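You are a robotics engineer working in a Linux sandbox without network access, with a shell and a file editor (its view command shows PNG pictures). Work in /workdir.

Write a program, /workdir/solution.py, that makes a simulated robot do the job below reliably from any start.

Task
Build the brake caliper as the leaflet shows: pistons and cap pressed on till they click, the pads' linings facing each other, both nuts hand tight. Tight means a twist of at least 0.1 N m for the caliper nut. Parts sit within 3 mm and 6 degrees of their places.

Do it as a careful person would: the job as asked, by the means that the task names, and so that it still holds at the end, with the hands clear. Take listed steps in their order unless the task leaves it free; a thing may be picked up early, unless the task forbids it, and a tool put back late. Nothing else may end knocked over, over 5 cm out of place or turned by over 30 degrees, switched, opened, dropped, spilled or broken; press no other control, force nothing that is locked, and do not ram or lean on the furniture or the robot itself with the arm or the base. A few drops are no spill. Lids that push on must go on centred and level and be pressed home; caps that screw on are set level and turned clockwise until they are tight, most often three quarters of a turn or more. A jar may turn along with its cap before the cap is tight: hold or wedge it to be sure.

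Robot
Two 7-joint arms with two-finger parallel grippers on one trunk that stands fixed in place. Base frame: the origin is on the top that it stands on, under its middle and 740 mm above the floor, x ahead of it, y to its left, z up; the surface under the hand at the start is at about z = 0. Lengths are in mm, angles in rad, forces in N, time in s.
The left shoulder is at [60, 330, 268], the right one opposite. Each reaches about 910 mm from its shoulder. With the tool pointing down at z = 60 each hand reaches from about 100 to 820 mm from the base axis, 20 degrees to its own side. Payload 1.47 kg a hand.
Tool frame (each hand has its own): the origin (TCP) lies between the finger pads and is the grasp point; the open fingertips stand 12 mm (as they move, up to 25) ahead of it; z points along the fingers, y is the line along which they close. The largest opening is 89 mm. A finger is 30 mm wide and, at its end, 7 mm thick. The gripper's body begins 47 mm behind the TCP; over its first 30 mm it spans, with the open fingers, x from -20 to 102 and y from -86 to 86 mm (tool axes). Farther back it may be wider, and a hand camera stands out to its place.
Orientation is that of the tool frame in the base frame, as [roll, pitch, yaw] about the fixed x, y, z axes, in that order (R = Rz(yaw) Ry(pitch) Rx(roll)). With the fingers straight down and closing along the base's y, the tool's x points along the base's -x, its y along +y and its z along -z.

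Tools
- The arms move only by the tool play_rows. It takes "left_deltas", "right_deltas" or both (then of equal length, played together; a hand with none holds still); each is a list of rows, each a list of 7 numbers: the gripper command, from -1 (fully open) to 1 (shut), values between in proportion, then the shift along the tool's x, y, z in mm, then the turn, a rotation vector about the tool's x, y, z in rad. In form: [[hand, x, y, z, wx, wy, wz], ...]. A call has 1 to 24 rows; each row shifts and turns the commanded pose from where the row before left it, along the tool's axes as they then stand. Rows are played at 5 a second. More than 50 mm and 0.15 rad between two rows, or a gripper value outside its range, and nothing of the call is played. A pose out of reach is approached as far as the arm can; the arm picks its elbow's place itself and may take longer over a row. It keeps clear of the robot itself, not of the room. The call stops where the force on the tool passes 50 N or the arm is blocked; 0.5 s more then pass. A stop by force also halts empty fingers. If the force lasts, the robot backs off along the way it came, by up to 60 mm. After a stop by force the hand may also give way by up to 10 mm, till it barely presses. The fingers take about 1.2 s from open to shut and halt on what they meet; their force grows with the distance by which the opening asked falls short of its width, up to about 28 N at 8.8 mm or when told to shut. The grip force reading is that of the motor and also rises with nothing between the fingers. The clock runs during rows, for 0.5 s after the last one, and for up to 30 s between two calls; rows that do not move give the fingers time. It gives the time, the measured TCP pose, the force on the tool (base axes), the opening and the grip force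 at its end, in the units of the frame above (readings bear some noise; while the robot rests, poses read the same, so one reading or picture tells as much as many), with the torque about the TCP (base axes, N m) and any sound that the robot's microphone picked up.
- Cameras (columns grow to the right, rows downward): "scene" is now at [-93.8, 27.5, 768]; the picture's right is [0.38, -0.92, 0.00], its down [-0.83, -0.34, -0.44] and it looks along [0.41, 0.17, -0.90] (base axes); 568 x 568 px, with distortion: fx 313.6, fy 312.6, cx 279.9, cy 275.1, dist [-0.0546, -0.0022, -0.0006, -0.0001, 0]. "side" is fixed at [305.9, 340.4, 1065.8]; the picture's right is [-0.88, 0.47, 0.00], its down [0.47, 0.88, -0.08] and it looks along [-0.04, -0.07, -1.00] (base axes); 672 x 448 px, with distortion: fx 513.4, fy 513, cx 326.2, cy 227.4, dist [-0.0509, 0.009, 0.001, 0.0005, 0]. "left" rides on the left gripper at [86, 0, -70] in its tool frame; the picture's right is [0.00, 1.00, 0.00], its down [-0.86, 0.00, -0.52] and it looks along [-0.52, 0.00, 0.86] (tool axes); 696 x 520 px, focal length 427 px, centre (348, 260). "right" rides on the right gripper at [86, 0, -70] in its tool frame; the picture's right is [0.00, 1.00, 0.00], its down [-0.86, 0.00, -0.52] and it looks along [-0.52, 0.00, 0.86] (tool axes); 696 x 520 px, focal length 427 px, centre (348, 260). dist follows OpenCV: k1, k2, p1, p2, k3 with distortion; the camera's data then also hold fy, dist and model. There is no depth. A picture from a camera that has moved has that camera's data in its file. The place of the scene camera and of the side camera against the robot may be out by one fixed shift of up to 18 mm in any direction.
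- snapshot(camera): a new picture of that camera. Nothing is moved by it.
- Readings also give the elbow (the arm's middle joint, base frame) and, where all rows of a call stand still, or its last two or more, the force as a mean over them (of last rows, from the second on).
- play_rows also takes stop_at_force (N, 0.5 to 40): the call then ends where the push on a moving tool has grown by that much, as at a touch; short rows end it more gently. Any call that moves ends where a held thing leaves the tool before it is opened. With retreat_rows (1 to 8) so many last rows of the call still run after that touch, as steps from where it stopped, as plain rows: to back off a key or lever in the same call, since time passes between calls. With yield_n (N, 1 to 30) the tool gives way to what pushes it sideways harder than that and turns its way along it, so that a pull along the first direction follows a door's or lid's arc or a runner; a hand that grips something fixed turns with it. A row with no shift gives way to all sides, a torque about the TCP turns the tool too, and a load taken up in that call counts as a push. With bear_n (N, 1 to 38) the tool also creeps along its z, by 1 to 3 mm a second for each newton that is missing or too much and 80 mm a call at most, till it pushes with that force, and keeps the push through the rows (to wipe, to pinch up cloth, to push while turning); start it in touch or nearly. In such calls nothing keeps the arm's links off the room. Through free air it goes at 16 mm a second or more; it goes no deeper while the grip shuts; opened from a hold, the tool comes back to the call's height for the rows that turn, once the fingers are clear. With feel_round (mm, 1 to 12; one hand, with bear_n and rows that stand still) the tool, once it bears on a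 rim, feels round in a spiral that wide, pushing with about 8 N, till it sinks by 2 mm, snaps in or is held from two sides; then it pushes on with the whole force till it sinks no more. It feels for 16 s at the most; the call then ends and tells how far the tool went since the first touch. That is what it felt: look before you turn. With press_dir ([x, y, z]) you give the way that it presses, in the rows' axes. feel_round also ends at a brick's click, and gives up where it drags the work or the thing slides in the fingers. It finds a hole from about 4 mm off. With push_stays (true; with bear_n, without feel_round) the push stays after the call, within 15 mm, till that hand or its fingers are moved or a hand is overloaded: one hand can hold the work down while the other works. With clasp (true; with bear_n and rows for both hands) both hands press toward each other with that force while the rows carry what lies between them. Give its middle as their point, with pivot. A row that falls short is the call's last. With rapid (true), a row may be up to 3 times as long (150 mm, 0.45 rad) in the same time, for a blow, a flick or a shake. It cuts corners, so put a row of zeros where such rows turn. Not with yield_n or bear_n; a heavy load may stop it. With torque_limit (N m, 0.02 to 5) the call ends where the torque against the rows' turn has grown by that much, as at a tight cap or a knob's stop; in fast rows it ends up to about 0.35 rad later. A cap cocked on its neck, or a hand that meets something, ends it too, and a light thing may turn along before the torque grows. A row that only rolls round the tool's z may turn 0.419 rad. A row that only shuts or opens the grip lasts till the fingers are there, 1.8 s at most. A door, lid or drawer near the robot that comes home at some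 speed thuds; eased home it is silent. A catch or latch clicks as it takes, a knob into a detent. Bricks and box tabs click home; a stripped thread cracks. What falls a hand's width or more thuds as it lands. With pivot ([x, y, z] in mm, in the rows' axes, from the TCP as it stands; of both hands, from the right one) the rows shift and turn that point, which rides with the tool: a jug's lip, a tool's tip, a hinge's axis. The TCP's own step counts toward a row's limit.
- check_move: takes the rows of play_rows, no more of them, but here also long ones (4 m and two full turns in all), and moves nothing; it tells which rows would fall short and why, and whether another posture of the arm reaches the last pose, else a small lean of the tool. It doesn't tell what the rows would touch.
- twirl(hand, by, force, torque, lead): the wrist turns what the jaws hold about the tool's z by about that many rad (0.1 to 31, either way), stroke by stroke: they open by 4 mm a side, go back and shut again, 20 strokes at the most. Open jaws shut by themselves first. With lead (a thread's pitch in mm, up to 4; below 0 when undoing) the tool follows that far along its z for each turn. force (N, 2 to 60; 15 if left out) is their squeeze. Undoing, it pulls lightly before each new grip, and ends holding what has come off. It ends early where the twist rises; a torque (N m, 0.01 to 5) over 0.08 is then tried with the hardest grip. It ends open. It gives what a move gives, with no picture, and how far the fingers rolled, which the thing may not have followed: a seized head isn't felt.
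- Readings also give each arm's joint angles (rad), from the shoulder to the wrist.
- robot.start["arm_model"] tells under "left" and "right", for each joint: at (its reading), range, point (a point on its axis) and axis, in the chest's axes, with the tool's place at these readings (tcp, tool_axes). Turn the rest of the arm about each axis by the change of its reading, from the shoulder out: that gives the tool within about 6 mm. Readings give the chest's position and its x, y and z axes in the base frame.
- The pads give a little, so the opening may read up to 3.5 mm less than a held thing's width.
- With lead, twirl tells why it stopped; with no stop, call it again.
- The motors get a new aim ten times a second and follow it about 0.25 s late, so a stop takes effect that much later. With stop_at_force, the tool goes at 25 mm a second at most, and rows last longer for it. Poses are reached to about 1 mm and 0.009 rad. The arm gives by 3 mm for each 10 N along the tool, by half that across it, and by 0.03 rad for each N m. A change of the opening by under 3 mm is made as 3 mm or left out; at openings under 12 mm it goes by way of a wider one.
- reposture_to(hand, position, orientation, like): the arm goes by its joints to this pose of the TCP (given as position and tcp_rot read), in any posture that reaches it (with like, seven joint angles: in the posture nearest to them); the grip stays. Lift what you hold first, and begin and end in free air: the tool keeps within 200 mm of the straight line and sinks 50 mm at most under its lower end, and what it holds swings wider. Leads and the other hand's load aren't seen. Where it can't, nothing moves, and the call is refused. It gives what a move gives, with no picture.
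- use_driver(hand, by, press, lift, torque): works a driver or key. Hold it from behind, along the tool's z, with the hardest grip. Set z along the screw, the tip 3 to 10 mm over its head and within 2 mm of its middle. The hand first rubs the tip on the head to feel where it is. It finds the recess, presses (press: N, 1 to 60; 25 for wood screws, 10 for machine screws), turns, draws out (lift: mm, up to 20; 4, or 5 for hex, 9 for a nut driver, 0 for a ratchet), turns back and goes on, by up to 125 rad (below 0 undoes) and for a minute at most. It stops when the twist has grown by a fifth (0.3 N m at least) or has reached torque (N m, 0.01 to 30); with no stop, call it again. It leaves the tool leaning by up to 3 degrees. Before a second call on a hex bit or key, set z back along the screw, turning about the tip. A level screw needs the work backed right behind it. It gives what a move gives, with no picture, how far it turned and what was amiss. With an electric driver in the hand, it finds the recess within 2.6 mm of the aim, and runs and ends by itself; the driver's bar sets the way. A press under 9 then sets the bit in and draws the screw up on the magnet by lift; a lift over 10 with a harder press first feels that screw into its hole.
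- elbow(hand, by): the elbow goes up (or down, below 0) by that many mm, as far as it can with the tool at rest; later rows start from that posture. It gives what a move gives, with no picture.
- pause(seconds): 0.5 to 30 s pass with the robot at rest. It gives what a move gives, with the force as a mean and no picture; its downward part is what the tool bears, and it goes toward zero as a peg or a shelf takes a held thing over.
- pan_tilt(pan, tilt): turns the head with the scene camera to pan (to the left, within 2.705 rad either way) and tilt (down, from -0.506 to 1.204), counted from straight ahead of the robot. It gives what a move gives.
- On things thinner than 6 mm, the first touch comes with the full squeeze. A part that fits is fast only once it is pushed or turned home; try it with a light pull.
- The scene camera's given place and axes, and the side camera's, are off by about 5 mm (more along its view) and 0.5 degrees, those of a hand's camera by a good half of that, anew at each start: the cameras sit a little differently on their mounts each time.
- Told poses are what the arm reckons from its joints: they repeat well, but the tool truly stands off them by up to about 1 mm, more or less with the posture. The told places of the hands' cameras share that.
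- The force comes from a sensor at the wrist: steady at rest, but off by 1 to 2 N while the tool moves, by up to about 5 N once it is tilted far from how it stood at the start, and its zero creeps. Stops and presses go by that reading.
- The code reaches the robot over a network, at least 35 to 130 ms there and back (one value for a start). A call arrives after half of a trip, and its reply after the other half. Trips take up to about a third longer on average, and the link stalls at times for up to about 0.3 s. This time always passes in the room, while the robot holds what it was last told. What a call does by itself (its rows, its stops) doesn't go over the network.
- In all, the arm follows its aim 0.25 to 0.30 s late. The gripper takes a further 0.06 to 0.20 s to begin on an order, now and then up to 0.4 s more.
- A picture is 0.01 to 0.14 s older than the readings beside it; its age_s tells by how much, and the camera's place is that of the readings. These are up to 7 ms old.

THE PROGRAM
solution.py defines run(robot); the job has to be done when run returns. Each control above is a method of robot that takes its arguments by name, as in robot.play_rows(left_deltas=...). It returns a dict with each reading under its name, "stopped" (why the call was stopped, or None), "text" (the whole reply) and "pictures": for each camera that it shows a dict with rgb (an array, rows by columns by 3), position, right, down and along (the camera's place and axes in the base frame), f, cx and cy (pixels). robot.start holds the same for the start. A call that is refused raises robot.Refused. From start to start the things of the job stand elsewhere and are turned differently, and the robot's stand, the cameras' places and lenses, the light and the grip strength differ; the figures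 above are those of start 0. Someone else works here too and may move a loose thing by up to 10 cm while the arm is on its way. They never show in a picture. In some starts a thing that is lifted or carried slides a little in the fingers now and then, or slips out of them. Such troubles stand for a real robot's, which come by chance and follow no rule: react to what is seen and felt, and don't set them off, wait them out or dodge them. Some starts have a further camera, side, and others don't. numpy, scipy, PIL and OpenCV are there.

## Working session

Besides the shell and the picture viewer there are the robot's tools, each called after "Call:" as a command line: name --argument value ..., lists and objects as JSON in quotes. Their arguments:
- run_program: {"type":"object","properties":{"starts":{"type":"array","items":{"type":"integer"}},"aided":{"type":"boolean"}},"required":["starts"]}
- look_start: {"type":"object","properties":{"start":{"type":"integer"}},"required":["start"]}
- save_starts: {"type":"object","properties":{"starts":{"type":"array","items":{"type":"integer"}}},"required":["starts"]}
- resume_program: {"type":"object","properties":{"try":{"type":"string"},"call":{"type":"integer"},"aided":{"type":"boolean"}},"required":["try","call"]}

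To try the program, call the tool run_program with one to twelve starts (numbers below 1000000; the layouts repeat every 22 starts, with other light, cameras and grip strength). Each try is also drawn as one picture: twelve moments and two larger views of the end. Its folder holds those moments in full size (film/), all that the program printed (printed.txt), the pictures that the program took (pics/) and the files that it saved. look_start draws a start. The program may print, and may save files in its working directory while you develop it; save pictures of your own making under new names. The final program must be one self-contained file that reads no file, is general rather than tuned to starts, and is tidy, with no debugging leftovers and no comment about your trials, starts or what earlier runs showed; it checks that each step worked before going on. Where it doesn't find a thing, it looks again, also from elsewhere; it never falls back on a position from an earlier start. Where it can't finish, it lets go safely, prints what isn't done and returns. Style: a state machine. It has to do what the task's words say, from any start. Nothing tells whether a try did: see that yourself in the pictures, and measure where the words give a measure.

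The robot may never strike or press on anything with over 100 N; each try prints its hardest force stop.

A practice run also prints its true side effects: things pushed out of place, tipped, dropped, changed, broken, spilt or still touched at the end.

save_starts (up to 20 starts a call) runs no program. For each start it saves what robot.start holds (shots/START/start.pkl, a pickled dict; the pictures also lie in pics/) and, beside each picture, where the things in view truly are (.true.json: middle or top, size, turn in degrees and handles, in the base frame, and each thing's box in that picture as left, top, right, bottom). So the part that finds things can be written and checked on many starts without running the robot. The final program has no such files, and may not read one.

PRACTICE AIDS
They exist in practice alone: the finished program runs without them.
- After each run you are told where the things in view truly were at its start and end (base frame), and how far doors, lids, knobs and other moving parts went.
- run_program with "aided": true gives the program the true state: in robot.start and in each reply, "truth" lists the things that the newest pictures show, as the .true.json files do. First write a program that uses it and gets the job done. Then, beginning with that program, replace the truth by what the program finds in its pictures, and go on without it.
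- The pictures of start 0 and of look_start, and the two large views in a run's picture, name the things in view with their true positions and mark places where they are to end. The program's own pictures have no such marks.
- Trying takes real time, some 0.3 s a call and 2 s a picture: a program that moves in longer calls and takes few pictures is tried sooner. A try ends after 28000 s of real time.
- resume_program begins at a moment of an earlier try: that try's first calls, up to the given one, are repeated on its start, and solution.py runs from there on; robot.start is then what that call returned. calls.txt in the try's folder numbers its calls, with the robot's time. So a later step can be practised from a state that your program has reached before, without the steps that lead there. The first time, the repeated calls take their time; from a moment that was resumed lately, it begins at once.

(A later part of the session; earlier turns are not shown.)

Call:
run_program --starts '[304,309,316,303,330,333,335,337,338,343,348,351]' --aided true

```text
start 304: the program ran to its end; ended at 1465 s after 737 calls; force stops 0; side effects: none; picture: runs/031_start304/film.png
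truly, at the start (base frame, mm): caliper body middle [222.0, 13.0, 60.0], turned -170.0 degrees; pad pin middle [175.0, 190.0, 32.0], turned -90.0 degrees; brake pad middle [271.0, 290.0, 23.0], turned -90.0 degrees; pad pin middle [175.0, 150.0, 32.0], turned -90.0 degrees; brake pad middle [271.0, 180.0, 23.0], turned 90.0 degrees; outer caliper half middle [276.0, -261.0, 33.0], turned 158.0 degrees; brake piston middle [175.0, 310.0, 20.0], turned -90.0 degrees; caliper nut middle [168.0, -303.0, 15.0], turned 58.0 degrees; brake piston middle [175.0, 247.0, 20.0], turned -90.0 degrees; caliper nut middle [117.0, -174.0, 8.0], turned 72.0 degrees; bleed nipple cap middle [133.0, -205.0, 16.0], turned 98.0 degrees; brake caliper leaflet middle [485.0, 114.0, 133.0], turned -78.0 degrees; orange t-shirt middle [467.0, -248.0, 44.0], its own corners (two of the hem, then the upper outer ends) [[373.0, -256.0, 4.0], [477.0, -229.0, 2.0], [386.0, -377.0, 12.0], [398.0, -188.0, 1.0]], the middle of its top edge [577.0, -280.0, 5.0], 12% lying open; brake pad board middle [225.0, 235.0, 12.0], turned -90.0 degrees
truly, at the end (base frame, mm): caliper body middle [222.0, 13.0, 60.0], turned -170.0 degrees; pad pin middle [252.0, -2.0, 61.0], turned -46.0 degrees; brake pad middle [223.0, 11.0, 65.0], turned -170.0 degrees; pad pin middle [200.0, -11.0, 61.0], turned -99.0 degrees; brake pad middle [222.0, 12.0, 74.0], turned 10.0 degrees; outer caliper half middle [364.0, -108.0, 17.0], turned 136.0 degrees; brake piston middle [203.0, 16.0, 49.0], turned 126.0 degrees; caliper nut middle [168.0, -303.0, 15.0], turned 58.0 degrees; brake piston middle [239.0, 23.0, 49.0], turned -20.0 degrees; caliper nut middle [117.0, -174.0, 8.0], turned 72.0 degrees; bleed nipple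 cap middle [133.0, -205.0, 16.0], turned 98.0 degrees; orange t-shirt middle [471.0, -242.0, 42.0], its own corners (two of the hem, then the upper outer ends) [[371.0, -256.0, 4.0], [479.0, -228.0, 2.0], [386.0, -377.0, 11.0], [404.0, -173.0, 1.0]], the middle of its top edge [578.0, -282.0, 5.0], 13% lying open; caliper parts board middle [218.0, -209.0, 9.0], turned -90.0 degrees
Setback: the outer half slipped out of the fingers
Setback: the outer half is not where it was
Setback: the outer half is not where it was
Setback: the outer half is not where it was
Setback: the outer half is not where it was
Setback: the outer half is not where it was
Setback: the outer half is not where it was
Setback: the outer half is not where it was
Not done: outer half, nut, nut, cap

start 309: the program ran to its end; ended at 1383 s after 722 calls; force stops 0; side effects: none; picture: runs/031_start309/film.png
truly, at the start (base frame, mm): caliper body middle [212.0, 222.0, 60.0], turned -178.0 degrees; pad pin middle [178.0, 402.0, 32.0], turned -91.0 degrees; brake pad middle [276.0, 500.0, 23.0], turned -91.0 degrees; pad pin middle [177.0, 362.0, 32.0], turned -91.0 degrees; brake pad middle [274.0, 390.0, 23.0], turned 89.0 degrees; outer caliper half middle [323.0, 61.0, 24.0], turned -82.0 degrees; brake piston middle [180.0, 522.0, 20.0], turned -91.0 degrees; caliper nut middle [164.0, 2.0, 15.0], turned 85.0 degrees; brake piston middle [179.0, 459.0, 20.0], turned -91.0 degrees; caliper nut middle [224.0, -62.0, 15.0], turned -141.0 degrees; bleed nipple cap middle [203.0, 11.0, 16.0], turned 91.0 degrees; orange t-shirt middle [467.0, -48.0, 44.0], its own corners (two of the hem, then the upper outer ends) [[373.0, -56.0, 4.0], [477.0, -29.0, 2.0],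 [386.0, -177.0, 12.0], [398.0, 12.0, 1.0]], the middle of its top edge [577.0, -80.0, 5.0], 12% lying open; brake caliper leaflet middle [503.0, 342.0, 133.0], turned -91.0 degrees; caliper parts board middle [222.0, -4.0, 9.0], turned -87.0 degrees
truly, at the end (base frame, mm): caliper body middle [212.0, 222.0, 60.0], turned -178.0 degrees; pad pin middle [239.0, 203.0, 61.0], turned -15.0 degrees; brake pad middle [430.0, 528.0, 35.0], turned -2.0 degrees; pad pin middle [187.0, 201.0, 61.0], turned -145.0 degrees; brake pad middle [274.0, 390.0, 23.0], turned 89.0 degrees; outer caliper half middle [323.0, 61.0, 24.0], turned -82.0 degrees; brake piston middle [193.0, 228.0, 49.0], turned -133.0 degrees; caliper nut middle [164.0, 2.0, 15.0], turned 85.0 degrees; brake piston middle [230.0, 229.0, 49.0], turned -133.0 degrees; caliper nut middle [224.0, -62.0, 15.0], turned -141.0 degrees; bleed nipple cap middle [203.0, 11.0, 16.0], turned 91.0 degrees; orange t-shirt middle [467.0, -48.0, 44.0], its own corners (two of the hem, then the upper outer ends) [[373.0, -56.0, 4.0], [477.0, -29.0, 2.0], [386.0, -177.0, 12.0], [398.0, 12.0, 1.0]], the middle of its top edge [577.0, -80.0, 5.0], 12% lying open
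Setback: the pad with its lining up slipped out of the fingers
Setback: the pad with its lining up is not where it was
Setback: the pad with its lining up is not where it was
Setback: the pad with its lining up is not where it was
Setback: the pad with its lining up sits wrongly
Setback: the pad with its lining up is not where it was
Setback: the pad with its lining up is not where it was
Setback: the pad with its lining up is not where it was
Not done: pad with its lining up, pad with its lining down, outer half, nut, nut, cap

start 316: the program ran to its end; ended at 1426 s after 715 calls; force stops 0; side effects: none; picture: runs/031_start316/film.png
truly, at the start (base frame, mm): caliper body middle [260.0, 29.0, 60.0], turned -4.0 degrees; brake pad middle [271.0, 290.0, 23.0], turned -90.0 degrees; brake pad middle [271.0, 180.0, 23.0], turned 90.0 degrees; outer caliper half middle [215.0, -250.0, 31.0], turned 97.0 degrees; brake piston middle [175.0, 310.0, 20.0], turned -90.0 degrees; caliper nut middle [192.0, -131.0, 15.0], turned -172.0 degrees; brake piston middle [175.0, 247.0, 20.0], turned -90.0 degrees; caliper nut middle [138.0, -220.0, 10.0], turned 178.0 degrees; bleed nipple cap middle [130.0, -185.0, 7.0], turned 177.0 degrees; brake caliper leaflet middle [484.0, 144.0, 133.0], turned -90.0 degrees; orange t-shirt middle [467.0, -248.0, 44.0], its own corners (two of the hem, then the upper outer ends) [[373.0, -256.0, 4.0], [477.0, -229.0, 2.0], [386.0, -377.0, 12.0], [398.0, -188.0, 1.0]], the middle of its top edge [577.0, -280.0, 5.0], 12% lying open; caliper parts board middle [235.0, -218.0, 9.0], turned -89.0 degrees
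truly, at the end (base frame, mm): caliper body middle [260.0, 28.0, 60.0], turned -4.0 degrees; brake pad middle [260.0, 31.0, 65.0], turned -4.0 degrees; brake pad middle [260.0, 31.0, 74.0], turned 176.0 degrees; outer caliper half middle [260.0, 29.0, 102.0], turned -4.0 degrees; brake piston middle [278.0, 21.0, 49.0], turned -49.0 degrees; caliper nut middle [317.0, 25.0, 112.0], turned 179.0 degrees; brake piston middle [241.0, 24.0, 49.0], turned -32.0 degrees; caliper nut middle [203.0, 32.0, 112.0], turned 106.0 degrees; bleed nipple cap middle [260.0, 29.0, 119.0], turned 141.0 degrees; orange t-shirt middle [467.0, -248.0, 44.0], its own corners (two of the hem, then the upper outer ends) [[373.0, -256.0, 4.0], [477.0, -229.0, 2.0], [386.0, -377.0, 12.0], [398.0, -188.0, 1.0]], the middle of its top edge [577.0, -280.0, 5.0], 12% lying open; caliper parts board middle [235.0, -218.0, 9.0], turned -89.0 degrees
The caliper is built.

start 303: the program ran to its end; ended at 1623 s after 697 calls; force stops 0; side effects: none; picture: runs/031_start303/film.png
truly, at the start (base frame, mm): caliper body middle [201.0, -48.0, 60.0], turned 101.0 degrees; pad pin middle [225.0, 140.0, 32.0], turned -90.0 degrees; brake pad middle [321.0, 240.0, 23.0], turned -90.0 degrees; pad pin middle [225.0, 100.0, 32.0], turned -90.0 degrees; brake pad middle [321.0, 130.0, 23.0], turned 90.0 degrees; outer caliper half middle [337.0, -257.0, 33.0], turned -172.0 degrees; brake piston middle [225.0, 260.0, 20.0], turned -90.0 degrees; caliper nut middle [210.0, -160.0, 8.0], turned 97.0 degrees; brake piston middle [225.0, 197.0, 20.0], turned -90.0 degrees; caliper nut middle [261.0, -353.0, 15.0], turned 108.0 degrees; bleed nipple cap middle [235.0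, -225.0, 16.0], turned -20.0 degrees; brake caliper leaflet middle [539.0, 109.0, 133.0], turned -83.0 degrees; orange t-shirt middle [517.0, -298.0, 44.0], its own corners (two of the hem, then the upper outer ends) [[423.0, -306.0, 4.0], [527.0, -279.0, 2.0], [436.0, -427.0, 12.0], [448.0, -238.0, 1.0]], the middle of its top edge [627.0, -330.0, 5.0], 12% lying open; brake pad board middle [275.0, 185.0, 12.0], turned -90.0 degrees; caliper parts board middle [275.0, -265.0, 9.0], turned -90.0 degrees
truly, at the end (base frame, mm): caliper body middle [200.0, -48.0, 60.0], turned 101.0 degrees; pad pin middle [176.0, -26.0, 61.0], turned 14.0 degrees; brake pad middle [199.0, -49.0, 65.0], turned 101.0 degrees; pad pin middle [186.0, -77.0, 61.0], turned -152.0 degrees; brake pad middle [199.0, -48.0, 74.0], turned -79.0 degrees; outer caliper half middle [200.0, -47.0, 102.0], turned -79.0 degrees; brake piston middle [203.0, -28.0, 49.0], turned -122.0 degrees; caliper nut middle [211.0, -104.0, 112.0], turned -91.0 degrees; brake piston middle [210.0, -65.0, 49.0], turned 135.0 degrees; caliper nut middle [190.0, 8.0, 112.0], turned 89.0 degrees; bleed nipple cap middle [200.0, -47.0, 119.0], turned -49.0 degrees; orange t-shirt middle [517.0, -298.0, 44.0], its own corners (two of the hem, then the upper outer ends) [[423.0, -306.0, 4.0], [527.0, -279.0, 2.0], [436.0, -427.0, 12.0], [448.0, -238.0, 1.0]], the middle of its top edge [627.0, -330.0, 5.0], 12% lying open; caliper parts board middle [275.0, -265.0, 9.0], turned -90.0 degrees
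Setback: the outer half is not where it was
Setback: the nut is not fast
The caliper is built.

start 330: the program ran to its end; ended at 1461 s after 631 calls; force stops 0; side effects: none; picture: runs/031_start330/film.png
truly, at the start (base frame, mm): caliper body middle [264.0, 190.0, 60.0], turned 180.0 degrees; pad pin middle [172.0, 382.0, 32.0], turned -95.0 degrees; brake pad middle [276.0, 474.0, 23.0], turned -95.0 degrees; pad pin middle [169.0, 342.0, 32.0], turned -95.0 degrees; brake pad middle [267.0, 364.0, 23.0], turned 85.0 degrees; outer caliper half middle [206.0, 65.0, 30.0], turned 12.0 degrees; brake piston middle [182.0, 502.0, 20.0], turned -95.0 degrees; caliper nut middle [168.0, -97.0, 15.0], turned 120.0 degrees; brake piston middle [177.0, 439.0, 20.0], turned -95.0 degrees; caliper nut middle [139.0, -24.0, 8.0], turned 58.0 degrees; bleed nipple cap middle [222.0, -85.0, 16.0], turned 9.0 degrees; orange t-shirt middle [467.0, -48.0, 44.0], its own corners (two of the hem, then the upper outer ends) [[373.0, -56.0, 4.0], [477.0, -29.0, 2.0], [386.0, -177.0, 12.0], [398.0, 12.0, 1.0]], the middle of its top edge [577.0, -80.0, 5.0], 12% lying open; caliper parts board middle [242.0, -28.0, 9.0], turned -107.0 degrees; brake caliper leaflet middle [503.0, 331.0, 133.0], turned -95.0 degrees; brake pad board middle [226.0, 423.0, 12.0], turned -95.0 degrees
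truly, at the end (base frame, mm): caliper body middle [264.0, 190.0, 60.0], turned 180.0 degrees; pad pin middle [238.0, 169.0, 61.0], turned 120.0 degrees; brake pad middle [265.0, 188.0, 65.0], turned -180.0 degrees; pad pin middle [290.0, 170.0, 61.0], turned -178.0 degrees; brake pad middle [265.0, 188.0, 74.0], turned 0.0 degrees; outer caliper half middle [265.0, 190.0, 102.0], turned 0.0 degrees; brake piston middle [246.0, 196.0, 49.0], turned -155.0 degrees; caliper nut middle [207.0, 190.0, 112.0], turned 108.0 degrees; brake piston middle [283.0, 196.0, 49.0], turned -153.0 degrees; caliper nut middle [321.0, 190.0, 112.0], turned -86.0 degrees; bleed nipple cap middle [265.0, 190.0, 119.0], turned 93.0 degrees; orange t-shirt middle [467.0, -48.0, 44.0], its own corners (two of the hem, then the upper outer ends) [[373.0, -56.0, 4.0], [477.0, -29.0, 2.0], [386.0, -177.0, 12.0], [398.0, 12.0, 1.0]], the middle of its top edge [577.0, -80.0, 5.0], 12% lying open
Setback: the piston is not where it was
The caliper is built.

start 333: the program ran to its end; ended at 1276 s after 563 calls; force stops 0; side effects: none; picture: runs/031_start333/film.png
truly, at the start (base frame, mm): caliper body middle [193.0, 3.0, 60.0], turned -110.0 degrees; pad pin middle [175.0, 190.0, 32.0], turned -90.0 degrees; brake pad middle [271.0, 290.0, 23.0], turned -90.0 degrees; pad pin middle [175.0, 150.0, 32.0], turned -90.0 degrees; brake pad middle [271.0, 180.0, 23.0], turned 90.0 degrees; outer caliper half middle [268.0, -350.0, 25.0], turned -49.0 degrees; brake piston middle [175.0, 310.0, 20.0], turned -90.0 degrees; caliper nut middle [275.0, -245.0, 15.0], turned -55.0 degrees; brake piston middle [175.0, 247.0, 20.0], turned -90.0 degrees; caliper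 nut middle [210.0, -222.0, 15.0], turned 60.0 degrees; bleed nipple cap middle [145.0, -263.0, 16.0], turned -13.0 degrees; brake caliper leaflet middle [493.0, 97.0, 133.0], turned -91.0 degrees; orange t-shirt middle [467.0, -247.0, 44.0], its own corners (two of the hem, then the upper outer ends) [[373.0, -256.0, 4.0], [477.0, -228.0, 2.0], [386.0, -376.0, 12.0], [398.0, -188.0, 1.0]], the middle of its top edge [577.0, -280.0, 5.0], 12% lying open; brake pad board middle [225.0, 235.0, 12.0], turned -90.0 degrees
truly, at the end (base frame, mm): caliper body middle [193.0, 3.0, 60.0], turned -109.0 degrees; pad pin middle [220.0, 21.0, 61.0], turned -119.0 degrees; brake pad middle [195.0, 2.0, 65.0], turned -110.0 degrees; pad pin middle [203.0, -28.0, 61.0], turned -35.0 degrees; brake pad middle [193.0, 3.0, 74.0], turned 70.0 degrees; outer caliper half middle [193.0, 2.0, 102.0], turned 71.0 degrees; brake piston middle [181.0, -12.0, 49.0], turned 172.0 degrees; caliper nut middle [212.0, 57.0, 112.0], turned -75.0 degrees; brake piston middle [193.0, 23.0, 49.0], turned -110.0 degrees; caliper nut middle [174.0, -51.0, 112.0], turned 28.0 degrees; bleed nipple cap middle [193.0, 2.0, 119.0], turned -123.0 degrees; orange t-shirt middle [467.0, -247.0, 44.0], its own corners (two of the hem, then the upper outer ends) [[373.0, -256.0, 4.0], [477.0, -228.0, 2.0], [386.0, -376.0, 12.0], [398.0, -188.0, 1.0]], the middle of its top edge [577.0, -280.0, 5.0], 12% lying open; caliper parts board middle [224.0, -235.0, 9.0], turned -94.0 degrees
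The caliper is built.

start 335: the program ran to its end; ended at 2303 s after 1012 calls; force stops 4, the hardest at 62 N; side effects: none; picture: runs/031_start335/film.png
truly, at the start (base frame, mm): caliper body middle [192.0, 202.0, 60.0], turned -77.0 degrees; pad pin middle [175.0, 390.0, 32.0], turned -90.0 degrees; brake pad middle [271.0, 490.0, 23.0], turned -90.0 degrees; pad pin middle [175.0, 350.0, 32.0], turned -90.0 degrees; brake pad middle [271.0, 380.0, 23.0], turned 90.0 degrees; outer caliper half middle [266.0, 26.0, 35.0], turned -179.0 degrees; brake piston middle [175.0, 510.0, 20.0], turned -90.0 degrees; caliper nut middle [156.0, -16.0, 15.0], turned 63.0 degrees; brake piston middle [208.0, 462.0, 20.0], turned -167.0 degrees; caliper nut middle [126.0, -91.0, 6.0], turned -92.0 degrees; bleed nipple cap middle [217.0, -55.0, 16.0], turned -31.0 degrees; orange t-shirt middle [467.0, -48.0, 44.0], its own corners (two of the hem, then the upper outer ends) [[373.0, -56.0, 4.0], [477.0, -29.0, 2.0], [386.0, -177.0, 12.0], [398.0, 12.0, 1.0]], the middle of its top edge [577.0, -80.0, 5.0], 12% lying open; caliper parts board middle [225.0, -15.0, 9.0], turned -90.0 degrees; brake caliper leaflet middle [465.0, 373.0, 133.0], turned -99.0 degrees
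truly, at the end (base frame, mm): caliper body middle [191.0, 201.0, 60.0], turned -77.0 degrees; pad pin middle [217.0, 180.0, 61.0], turned 149.0 degrees; brake pad middle [192.0, 202.0, 65.0], turned -77.0 degrees; pad pin middle [205.0, 231.0, 61.0], turned -67.0 degrees; brake pad middle [193.0, 202.0, 74.0], turned 102.0 degrees; outer caliper half middle [192.0, 200.0, 102.0], turned 103.0 degrees; brake piston middle [189.0, 181.0, 49.0], turned 147.0 degrees; caliper nut middle [203.0, 145.0, 112.0], turned 19.0 degrees; brake piston middle [181.0, 218.0, 49.0], turned 25.0 degrees; caliper nut middle [178.0, 256.0, 112.0], turned -134.0 degrees; bleed nipple cap middle [192.0, 200.0, 119.0], turned -53.0 degrees; orange t-shirt middle [467.0, -48.0, 44.0], its own corners (two of the hem, then the upper outer ends) [[373.0, -56.0, 4.0], [477.0, -29.0, 2.0], [386.0, -177.0, 12.0], [398.0, 12.0, 1.0]], the middle of its top edge [577.0, -80.0, 5.0], 12% lying open
Setback: the body is not to be seen
Setback: the piston slipped out of the fingers
Setback: the body is not to be seen
Setback: the body is not to be seen
Setback: the body is not to be seen
Setback: no way to look at it
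Setback: stopped (left hand): the arm was blocked; the commanded pose is now the measured one
Setback: stopped (right hand): the force on the tool passed its limit at 62 N (the readings are from after the stop); the commanded pose is now the measured one
Setback: stopped (right hand): the force on the tool passed its limit at 58 N (the readings are from after the stop); the commanded pose is now the measured one
Setback: stopped (right hand): the force on the tool passed its limit at 56 N (the readings are from after the stop); the commanded pose is now the measured one
Setback: stopped (right hand): the force on the tool passed its limit at 52 N (the readings are from after the stop); the commanded pose is now the measured one
The caliper is built.

start 337: the program ran to its end; ended at 1429 s after 627 calls; force stops 0; side effects: none; picture: runs/031_start337/film.png
truly, at the start (base frame, mm): caliper body middle [209.0, 5.0, 60.0], turned -98.0 degrees; pad pin middle [174.0, 192.0, 32.0], turned -94.0 degrees; brake pad middle [276.0, 285.0, 23.0], turned -94.0 degrees; pad pin middle [171.0, 152.0, 32.0], turned -94.0 degrees; brake pad middle [269.0, 175.0, 23.0], turned 86.0 degrees; outer caliper half middle [277.0, -308.0, 27.0], turned -2.0 degrees; brake piston middle [182.0, 311.0, 20.0], turned -94.0 degrees; caliper nut middle [125.0, -156.0, 6.0], turned 110.0 degrees; brake piston middle [178.0, 248.0, 20.0], turned -94.0 degrees; caliper nut middle [153.0, -304.0, 15.0], turned 163.0 degrees; bleed nipple cap middle [212.0, -155.0, 16.0], turned -56.0 degrees; brake caliper leaflet middle [492.0, 153.0, 133.0], turned -98.0 degrees; brake pad board middle [227.0, 233.0, 12.0], turned -94.0 degrees; orange t-shirt middle [467.0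, -248.0, 44.0], its own corners (two of the hem, then the upper outer ends) [[373.0, -256.0, 4.0], [477.0, -229.0, 2.0], [386.0, -377.0, 12.0], [398.0, -188.0, 1.0]], the middle of its top edge [577.0, -280.0, 5.0], 12% lying open
truly, at the end (base frame, mm): caliper body middle [209.0, 5.0, 60.0], turned -98.0 degrees; pad pin middle [233.0, 28.0, 61.0], turned -127.0 degrees; brake pad middle [211.0, 5.0, 65.0], turned -98.0 degrees; pad pin middle [226.0, -24.0, 61.0], turned -19.0 degrees; brake pad middle [212.0, 5.0, 74.0], turned 82.0 degrees; outer caliper half middle [210.0, 4.0, 102.0], turned 82.0 degrees; brake piston middle [201.0, -13.0, 49.0], turned 72.0 degrees; caliper nut middle [201.0, -52.0, 112.0], turned 43.0 degrees; brake piston middle [206.0, 24.0, 49.0], turned -109.0 degrees; caliper nut middle [217.0, 61.0, 112.0], turned 85.0 degrees; bleed nipple cap middle [210.0, 4.0, 119.0], turned -81.0 degrees; orange t-shirt middle [467.0, -248.0, 44.0], its own corners (two of the hem, then the upper outer ends) [[373.0, -256.0, 4.0], [477.0, -229.0, 2.0], [386.0, -377.0, 12.0], [398.0, -188.0, 1.0]], the middle of its top edge [577.0, -280.0, 5.0], 12% lying open; caliper parts board middle [225.0, -217.0, 9.0], turned -90.0 degrees
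Setback: the piston is not where it was
The caliper is built.

start 338: the program ran to its end; ended at 1356 s after 573 calls; force stops 0; side effects: none; picture: runs/031_start338/film.png
truly, at the start (base frame, mm): caliper body middle [260.0, 29.0, 60.0], turned -4.0 degrees; pad pin middle [175.0, 190.0, 32.0], turned -90.0 degrees; brake pad middle [271.0, 290.0, 23.0], turned -90.0 degrees; pad pin middle [175.0, 150.0, 32.0], turned -90.0 degrees; brake pad middle [271.0, 180.0, 23.0], turned 90.0 degrees; outer caliper half middle [215.0, -250.0, 31.0], turned 97.0 degrees; brake piston middle [175.0, 310.0, 20.0], turned -90.0 degrees; caliper nut middle [192.0, -131.0, 15.0], turned -172.0 degrees; brake piston middle [175.0, 247.0, 20.0], turned -90.0 degrees; caliper nut middle [138.0, -220.0, 10.0], turned 178.0 degrees; bleed nipple cap middle [130.0, -185.0, 7.0], turned 177.0 degrees; brake caliper leaflet middle [484.0, 144.0, 133.0], turned -90.0 degrees; brake pad board middle [225.0, 235.0, 12.0], turned -90.0 degrees; orange t-shirt middle [467.0, -247.0, 44.0], its own corners (two of the hem, then the upper outer ends) [[373.0, -256.0, 4.0], [477.0, -228.0, 2.0], [386.0, -376.0, 12.0], [398.0, -188.0, 1.0]], the middle of its top edge [577.0, -280.0, 5.0], 12% lying open; caliper parts board middle [235.0, -217.0, 9.0], turned -89.0 degrees
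truly, at the end (base frame, mm): caliper body middle [260.0, 29.0, 60.0], turned -4.0 degrees; pad pin middle [287.0, 48.0, 61.0], turned -98.0 degrees; brake pad middle [259.0, 31.0, 65.0], turned -4.0 degrees; pad pin middle [235.0, 51.0, 61.0], turned -95.0 degrees; brake pad middle [260.0, 31.0, 74.0], turned 177.0 degrees; outer caliper half middle [261.0, 29.0, 102.0], turned 176.0 degrees; brake piston middle [278.0, 21.0, 49.0], turned -64.0 degrees; caliper nut middle [317.0, 25.0, 112.0], turned -176.0 degrees; brake piston middle [241.0, 24.0, 49.0], turned 145.0 degrees; caliper nut middle [203.0, 32.0, 112.0], turned 104.0 degrees; bleed nipple cap middle [261.0, 29.0, 119.0], turned 138.0 degrees; orange t-shirt middle [467.0, -247.0, 44.0], its own corners (two of the hem, then the upper outer ends) [[373.0, -256.0, 4.0], [477.0, -228.0, 2.0], [386.0, -376.0, 12.0], [398.0, -188.0, 1.0]], the middle of its top edge [577.0, -280.0, 5.0], 12% lying open; caliper parts board middle [236.0, -217.0, 9.0], turned -89.0 degrees
The caliper is built.

start 343: the program ran to its end; ended at 1227 s after 528 calls; force stops 0; side effects: none; picture: runs/031_start343/film.png
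truly, at the start (base frame, mm): caliper body middle [213.0, -36.0, 60.0], turned -87.0 degrees; pad pin middle [230.0, 136.0, 32.0], turned -90.0 degrees; brake pad middle [326.0, 237.0, 23.0], turned -90.0 degrees; pad pin middle [230.0, 96.0, 32.0], turned -90.0 degrees; brake pad middle [326.0, 127.0, 23.0], turned 90.0 degrees; outer caliper half middle [286.0, -331.0, 33.0], turned 178.0 degrees; brake piston middle [229.0, 256.0, 20.0], turned -90.0 degrees; caliper nut middle [252.0, -213.0, 15.0], turned 127.0 degrees; brake piston middle [264.0, 206.0, 20.0], turned 78.0 degrees; caliper nut middle [259.0, -285.0, 15.0], turned 115.0 degrees; bleed nipple cap middle [204.0, -270.0, 16.0], turned -122.0 degrees; brake caliper leaflet middle [556.0, 43.0, 133.0], turned -92.0 degrees; brake pad board middle [279.0, 182.0, 12.0], turned -90.0 degrees; orange t-shirt middle [517.0, -297.0, 44.0], its own corners (two of the hem, then the upper outer ends) [[423.0, -306.0, 4.0], [527.0, -278.0, 2.0], [436.0, -426.0, 12.0], [448.0, -238.0, 1.0]], the middle of its top edge [627.0, -330.0, 5.0], 12% lying open; caliper parts board middle [271.0, -278.0, 9.0], turned -87.0 degrees
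truly, at the end (base frame, mm): caliper body middle [213.0, -36.0, 60.0], turned -87.0 degrees; pad pin middle [234.0, -61.0, 61.0], turned -159.0 degrees; brake pad middle [215.0, -35.0, 65.0], turned -87.0 degrees; pad pin middle [232.0, -9.0, 61.0], turned -105.0 degrees; brake pad middle [215.0, -36.0, 74.0], turned 92.0 degrees; outer caliper half middle [213.0, -37.0, 102.0], turned -87.0 degrees; brake piston middle [208.0, -55.0, 49.0], turned -148.0 degrees; caliper nut middle [210.0, 21.0, 112.0], turned 96.0 degrees; brake piston middle [206.0, -18.0, 49.0], turned -2.0 degrees; caliper nut middle [215.0, -93.0, 112.0], turned 84.0 degrees; bleed nipple cap middle [213.0, -37.0, 119.0], turned -152.0 degrees; orange t-shirt middle [517.0, -297.0, 44.0], its own corners (two of the hem, then the upper outer ends) [[423.0, -306.0, 4.0], [527.0, -278.0, 2.0], [436.0, -426.0, 12.0], [448.0, -238.0, 1.0]], the middle of its top edge [627.0, -330.0, 5.0], 12% lying open; caliper parts board middle [271.0, -278.0, 9.0], turned -87.0 degrees
The caliper is built.

start 348: the program ran to its end; ended at 1414 s after 682 calls; force stops 0; side effects: none; picture: runs/031_start348/film.png
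truly, at the start (base frame, mm): caliper body middle [222.0, 13.0, 60.0], turned -170.0 degrees; pad pin middle [175.0, 190.0, 32.0], turned -90.0 degrees; brake pad middle [271.0, 290.0, 23.0], turned -90.0 degrees; pad pin middle [175.0, 150.0, 32.0], turned -90.0 degrees; brake pad middle [271.0, 180.0, 23.0], turned 90.0 degrees; outer caliper half middle [276.0, -261.0, 33.0], turned 158.0 degrees; brake piston middle [175.0, 310.0, 20.0], turned -90.0 degrees; caliper nut middle [168.0, -303.0, 15.0], turned 58.0 degrees; brake piston middle [175.0, 247.0, 20.0], turned -90.0 degrees; caliper nut middle [117.0, -174.0, 8.0], turned 72.0 degrees; bleed nipple cap middle [133.0, -205.0, 16.0], turned 98.0 degrees; brake caliper leaflet middle [485.0, 114.0, 133.0], turned -78.0 degrees; orange t-shirt middle [467.0, -248.0, 44.0], its own corners (two of the hem, then the upper outer ends) [[373.0, -256.0, 4.0], [477.0, -229.0, 2.0], [386.0, -377.0, 12.0], [398.0, -188.0, 1.0]], the middle of its top edge [577.0, -280.0, 5.0], 12% lying open; brake pad board middle [225.0, 235.0, 12.0], turned -90.0 degrees
truly, at the end (base frame, mm): caliper body middle [222.0, 13.0, 60.0], turned -170.0 degrees; pad pin middle [251.0, -2.0, 61.0], turned -70.0 degrees; brake pad middle [222.0, 12.0, 65.0], turned -170.0 degrees; pad pin middle [200.0, -11.0, 61.0], turned -100.0 degrees; brake pad middle [263.0, 88.0, 11.0], turned 10.0 degrees; outer caliper half middle [276.0, -261.0, 33.0], turned 158.0 degrees; brake piston middle [203.0, 16.0, 49.0], turned 116.0 degrees; caliper nut middle [168.0, -303.0, 15.0], turned 58.0 degrees; brake piston middle [239.0, 23.0, 49.0], turned -20.0 degrees; caliper nut middle [117.0, -174.0, 8.0], turned 72.0 degrees; bleed nipple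 cap middle [133.0, -205.0, 16.0], turned 98.0 degrees; orange t-shirt middle [467.0, -248.0, 44.0], its own corners (two of the hem, then the upper outer ends) [[373.0, -256.0, 4.0], [477.0, -229.0, 2.0], [386.0, -377.0, 12.0], [398.0, -188.0, 1.0]], the middle of its top edge [577.0, -280.0, 5.0], 12% lying open; caliper parts board middle [218.0, -209.0, 9.0], turned -90.0 degrees
Setback: the pad with its lining down slipped out of the fingers
Setback: no way to take the pad with its lining down
Setback: no way to take the pad with its lining down
Setback: no way to take the pad with its lining down
Setback: no way to take the pad with its lining down
Setback: the pad with its lining down is not where it was
Setback: no way to take the pad with its lining down
Setback: no way to take the pad with its lining down
Not done: pad with its lining down, outer half, nut, nut, cap

start 351: the program ran to its end; ended at 1635 s after 728 calls; force stops 0; side effects: none; picture: runs/031_start351/film.png
truly, at the start (base frame, mm): caliper body middle [183.0, 203.0, 60.0], turned 95.0 degrees; pad pin middle [175.0, 390.0, 32.0], turned -90.0 degrees; brake pad middle [271.0, 490.0, 23.0], turned -90.0 degrees; pad pin middle [175.0, 350.0, 32.0], turned -90.0 degrees; brake pad middle [271.0, 380.0, 23.0], turned 90.0 degrees; outer caliper half middle [264.0, 54.0, 27.0], turned -10.0 degrees; brake piston middle [175.0, 510.0, 20.0], turned -90.0 degrees; caliper nut middle [136.0, 45.0, 15.0], turned 44.0 degrees; brake piston middle [175.0, 447.0, 20.0], turned -90.0 degrees; caliper nut middle [214.0, -59.0, 15.0], turned 76.0 degrees; bleed nipple cap middle [159.0, -118.0, 7.0], turned 113.0 degrees; orange t-shirt middle [467.0, -48.0, 44.0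], its own corners (two of the hem, then the upper outer ends) [[373.0, -56.0, 4.0], [477.0, -29.0, 2.0], [386.0, -177.0, 12.0], [398.0, 12.0, 1.0]], the middle of its top edge [577.0, -80.0, 5.0], 12% lying open; caliper parts board middle [225.0, -15.0, 9.0], turned -90.0 degrees; brake caliper leaflet middle [464.0, 357.0, 133.0], turned -81.0 degrees
truly, at the end (base frame, mm): caliper body middle [183.0, 203.0, 60.0], turned 95.0 degrees; pad pin middle [161.0, 227.0, 61.0], turned 160.0 degrees; brake pad middle [181.0, 203.0, 65.0], turned 94.0 degrees; pad pin middle [165.0, 175.0, 61.0], turned -142.0 degrees; brake pad middle [181.0, 204.0, 74.0], turned -86.0 degrees; outer caliper half middle [182.0, 204.0, 102.0], turned -85.0 degrees; brake piston middle [191.0, 185.0, 49.0], turned 156.0 degrees; caliper nut middle [188.0, 146.0, 112.0], turned 38.0 degrees; brake piston middle [188.0, 222.0, 49.0], turned -146.0 degrees; caliper nut middle [179.0, 260.0, 112.0], turned 71.0 degrees; bleed nipple cap middle [182.0, 204.0, 119.0], turned 147.0 degrees; orange t-shirt middle [467.0, -48.0, 44.0], its own corners (two of the hem, then the upper outer ends) [[373.0, -56.0, 4.0], [477.0, -29.0, 2.0], [386.0, -177.0, 12.0], [398.0, 12.0, 1.0]], the middle of its top edge [577.0, -80.0, 5.0], 12% lying open
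Setback: the cap is not where it was
Setback: the body is not to be seen
The caliper is built.
```

```bash
cd /workdir; ls dev dev/src; wc -l dev/src/*.py; cat dev/lg.sh dev/tr.sh; cat dev/dbg.py; cat dev/build.sh
```

```text
dev:
armover.py
ba.py
build.sh
carve.py
common.py
dbg.py
ed.py
exp_margin.py
exp_refuse.py
exp_survey.py
geo_body.py
geo_fing.py
geo_pad.py
geo_parts.py
joint.py
lg.sh
lib0.py
m14.pkl
mock.py
mock_world.py
mont.py
setup_mock.py
solution_029.py
src
t.py
t_survey.py
tnear.py
tr.sh

dev/src:
a_geom.py
b_shapes.py
c_vision.py
e_kin.py
f_camera.py
g_arm.py
h_find.py
j_plan.py
k_job.py
  195 dev/src/a_geom.py
  151 dev/src/b_shapes.py
  186 dev/src/c_vision.py
  151 dev/src/e_kin.py
   57 dev/src/f_camera.py
  338 dev/src/g_arm.py
  165 dev/src/h_find.py
  213 dev/src/j_plan.py
  362 dev/src/k_job.py
 1818 total
#!/bin/bash
# lg.sh RUN START from to : log between robot times
awk -v a=$3 -v b=$4 '{for(i=1;i<=NF;i++) if($i ~ /^[0-9]+$/){t=$i;break}; if(t>=a && t<=b) print}' /workdir/runs/$1_start$2/${5:-log}.txt | tr -s ' ' | sed 's/\[ /[/g' | cut -c1-${W:-170}
#!/bin/bash
awk -v a=$3 -v b=$4 '$1>=a && $1<=b' /workdir/runs/$1_start$2/trace.txt | tr -s ' ' | sed "s/, /,/g; s/play_rows/P/; s/reposture_to/R/; s/'stop_at_force'/saf/; s/ {} / /" | cut -c1-${W:-170}


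# ---- development hooks
import pickle, time
_LOG = open('log.txt', 'w'); _RIG = []; _SHOTS = []
def log(*a):
    with np.printoptions(precision=2, suppress=True, linewidth=220):
        print(f"{_RIG[-1].reading['time_s']:.0f}" if _RIG else '', *[round(float(v), 2) if isinstance(v, (float, np.floating)) else v for v in a], file=_LOG, flush=True)
def P(pose): return np.r_[pose[:3, 3], np.degrees(rotvec(pose))]
def DP(a, b): return difference(a, b) * [1, 1, 1, 57.3, 57.3, 57.3]
_init = Rig.__init__
def _rig_init(self, robot):
    _init(self, robot); _RIG.append(self)
Rig.__init__ = _rig_init
_CALLS = open('trace.txt', 'w'); _call = Rig.call
def _rig_call(self, control, **k):
    r = _call(self, control, **k)
    h = k.get('hand') or ('left' if 'left_deltas' in k else 'right')
    o = {a: b for a, b in k.items() if 'deltas' not in a and a not in ('like', 'orientation', 'hand', 'position')}
    print(r['time_s'], control, h, o, r[h + '_position'], 'F', r[h + '_force'], 'M', r[h + '_moment'], 'gap', r[h + '_finger_gap'], r[h + '_grip_force'], (r['stopped'] or '').split(';')[0].replace('the force on the tool changed by as much as was asked', 'TOUCH'), r[h + '_joint angles'] if 'block' in (r['stopped'] or '') else '',
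          {a: b for a, b in r.items() if not a.startswith(('left', 'right', 'chest', 'head', 'stop')) and a not in ('text', 'pictures', 'truth', 'time_s', 'stopped')} or '', file=_CALLS, flush=True)
    return r
Rig.call = _rig_call
_look = Arm.look
def _arm_look(self):
    v = _look(self); v.number = len(_SHOTS); _SHOTS.append(1)
    with open('views.pkl', 'ab') as f:
        pickle.dump(dict(png=cv2.imencode('.png', v.rgb)[1], f=v.focal[0], cx=v.middle[0] + .5, cy=v.middle[1] + .5, pose=v.pose, tool=self.pose, gap=self.gap, arm=self.name, t=self.rig.reading['time_s'],
                         things=[(getattr(getattr(t, 'kind', None), 'name', '?'), t.pose, t is self.load) for t in self.room.things], grasp=self.grasp), f)
    print(f'v{v.number}', end=' ', file=_LOG)
    return v
Arm.look = _arm_look
import traceback
_TN = {'piston': 'brake piston', 'pin': 'pad pin', 'pad with its lining up': 'brake pad', 'pad with its lining down': 'brake pad', 'outer half': 'outer caliper half', 'nut': 'caliper nut', 'cap': 'bleed nipple cap'}
def truth(job):
    T = job.rig.reading.get('truth') or []
    b = [t for t in T if t['name'] == 'caliper body']
    if not b or not job.part: return
    B = shift(*b[0]['centre'][:2]) @ turn(Z * np.radians(b[0]['yaw']))
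    log('   TRUE body', b[0]['centre'][:2], b[0]['yaw'], *[(apply(inverse(B), t['centre']).round(1).tolist(), t['tilt']) for t in T if t['name'] == _TN[job.part.kind.name] and norm(apply(inverse(B), t['centre'])[:2]) < 75])
def _wrap(cls, name, after, before=lambda *a: None):
    f = getattr(cls, name) if cls else globals()[name]
    def g(*a, **k):
        pre = before(*a); t = time.process_time()
        try: r = f(*a, **k)
        except Exception as e:
            log('!!', name, repr(e)); raise
        after(r, pre, time.process_time() - t, *a); return r
    g.__name__ = name
    if cls: setattr(cls, name, g)
    else: globals()[name] = g
def _state(r, p, t, j, n):
    x = ()
    if n == 'inspect': x = (j.part.centre, 'tilt', np.degrees(np.arccos(min(1, j.part.pose[2, 2]))), 'score', j.part.score)
    if n == 'pick': x = (j.plan.arm.name, P(j.plan.grasp)[:3], 'lean', np.degrees(lean_of(j.plan.arm.pose)), 'gap', j.plan.arm.gap, j.plan.arm.read('grip_force'), 'q6', j.plan.arm.posture[5], '' if j.plan.layover is None else ('LAYOVER', j.plan.layover[:3, 3], np.degrees(np.arccos(min(1, j.plan.layover[2, 2]))).round()))
    if n == 'survey': x = [f"{t.kind.name[-6:]}{t.centre.round().astype(int).tolist()}{t.score:.2f}" for t in j.room.things]
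    if n in ('press', 'screw'): x = (j.step.fast,)
    if n == 'insert': x = ('q6', j.plan.arm.posture[5])
    log('==', n, p, f'cpu{t:.0f}', *x)
    if n == 'check': truth(j)
if 'Job' in globals():
    for _n in ('survey', 'inspect', 'pick', 'set_down', 'insert', 'press', 'screw', 'check', 'recover', 'finish'):
        _wrap(Job, _n, lambda r, p, t, j, n=_n: _state(r, p, t, j, n), lambda j: j.step.kind.name[-9:] if j.step else '')
    _wrap(Job, 'refit_body', lambda r, p, t, j, v, *a: log('   body', DP(j.body.pose, p), 'z', j.body.pose[2, 3], rated(v, BODY, j.body.pose, j.fitted).score, rated(v, BODY, j.body.pose @ turn(PI * Z), j.fitted).score if a else ''), lambda j, *a: j.body.pose.copy())
    _wrap(Job, 'release', lambda *a: None, lambda j, arm, play: arm.load and log('   release', DP(arm.pose @ arm.grasp, j.part.pose), 'F', arm.read('force')))
    _wrap(None, 'grasp_seen', lambda r, p, t, v, s, g, o: log('   grasp', DP(r, g), likeness(v, s, r, o)[0], 'SLID' if norm(DP(r, g) * [1, 1, 1, .3, .3, .3]) > 2 else ''))
    _wrap(None, 'pinned_down', lambda r, p, t, v, k, poses, *a: log('   pinned', k.name[-9:], r.centre - apply(poses[0][1], k.shape.centre), 'tilt', np.degrees(angle_between(r.pose[:3, 2], poses[0][1][:3, 2])), r.score))
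    _pd = pinned_down
    def pinned_down(views, kind, poses, others=()): return _pd(views, kind, list(poses), others)
#!/bin/bash
# build.sh [extra files...] : solution.py = src + extras
cd /workdir; cat dev/src/*.py "$@" > solution.py; python3 -c "import ast;ast.parse(open('solution.py').read())"; wc -l solution.py
```

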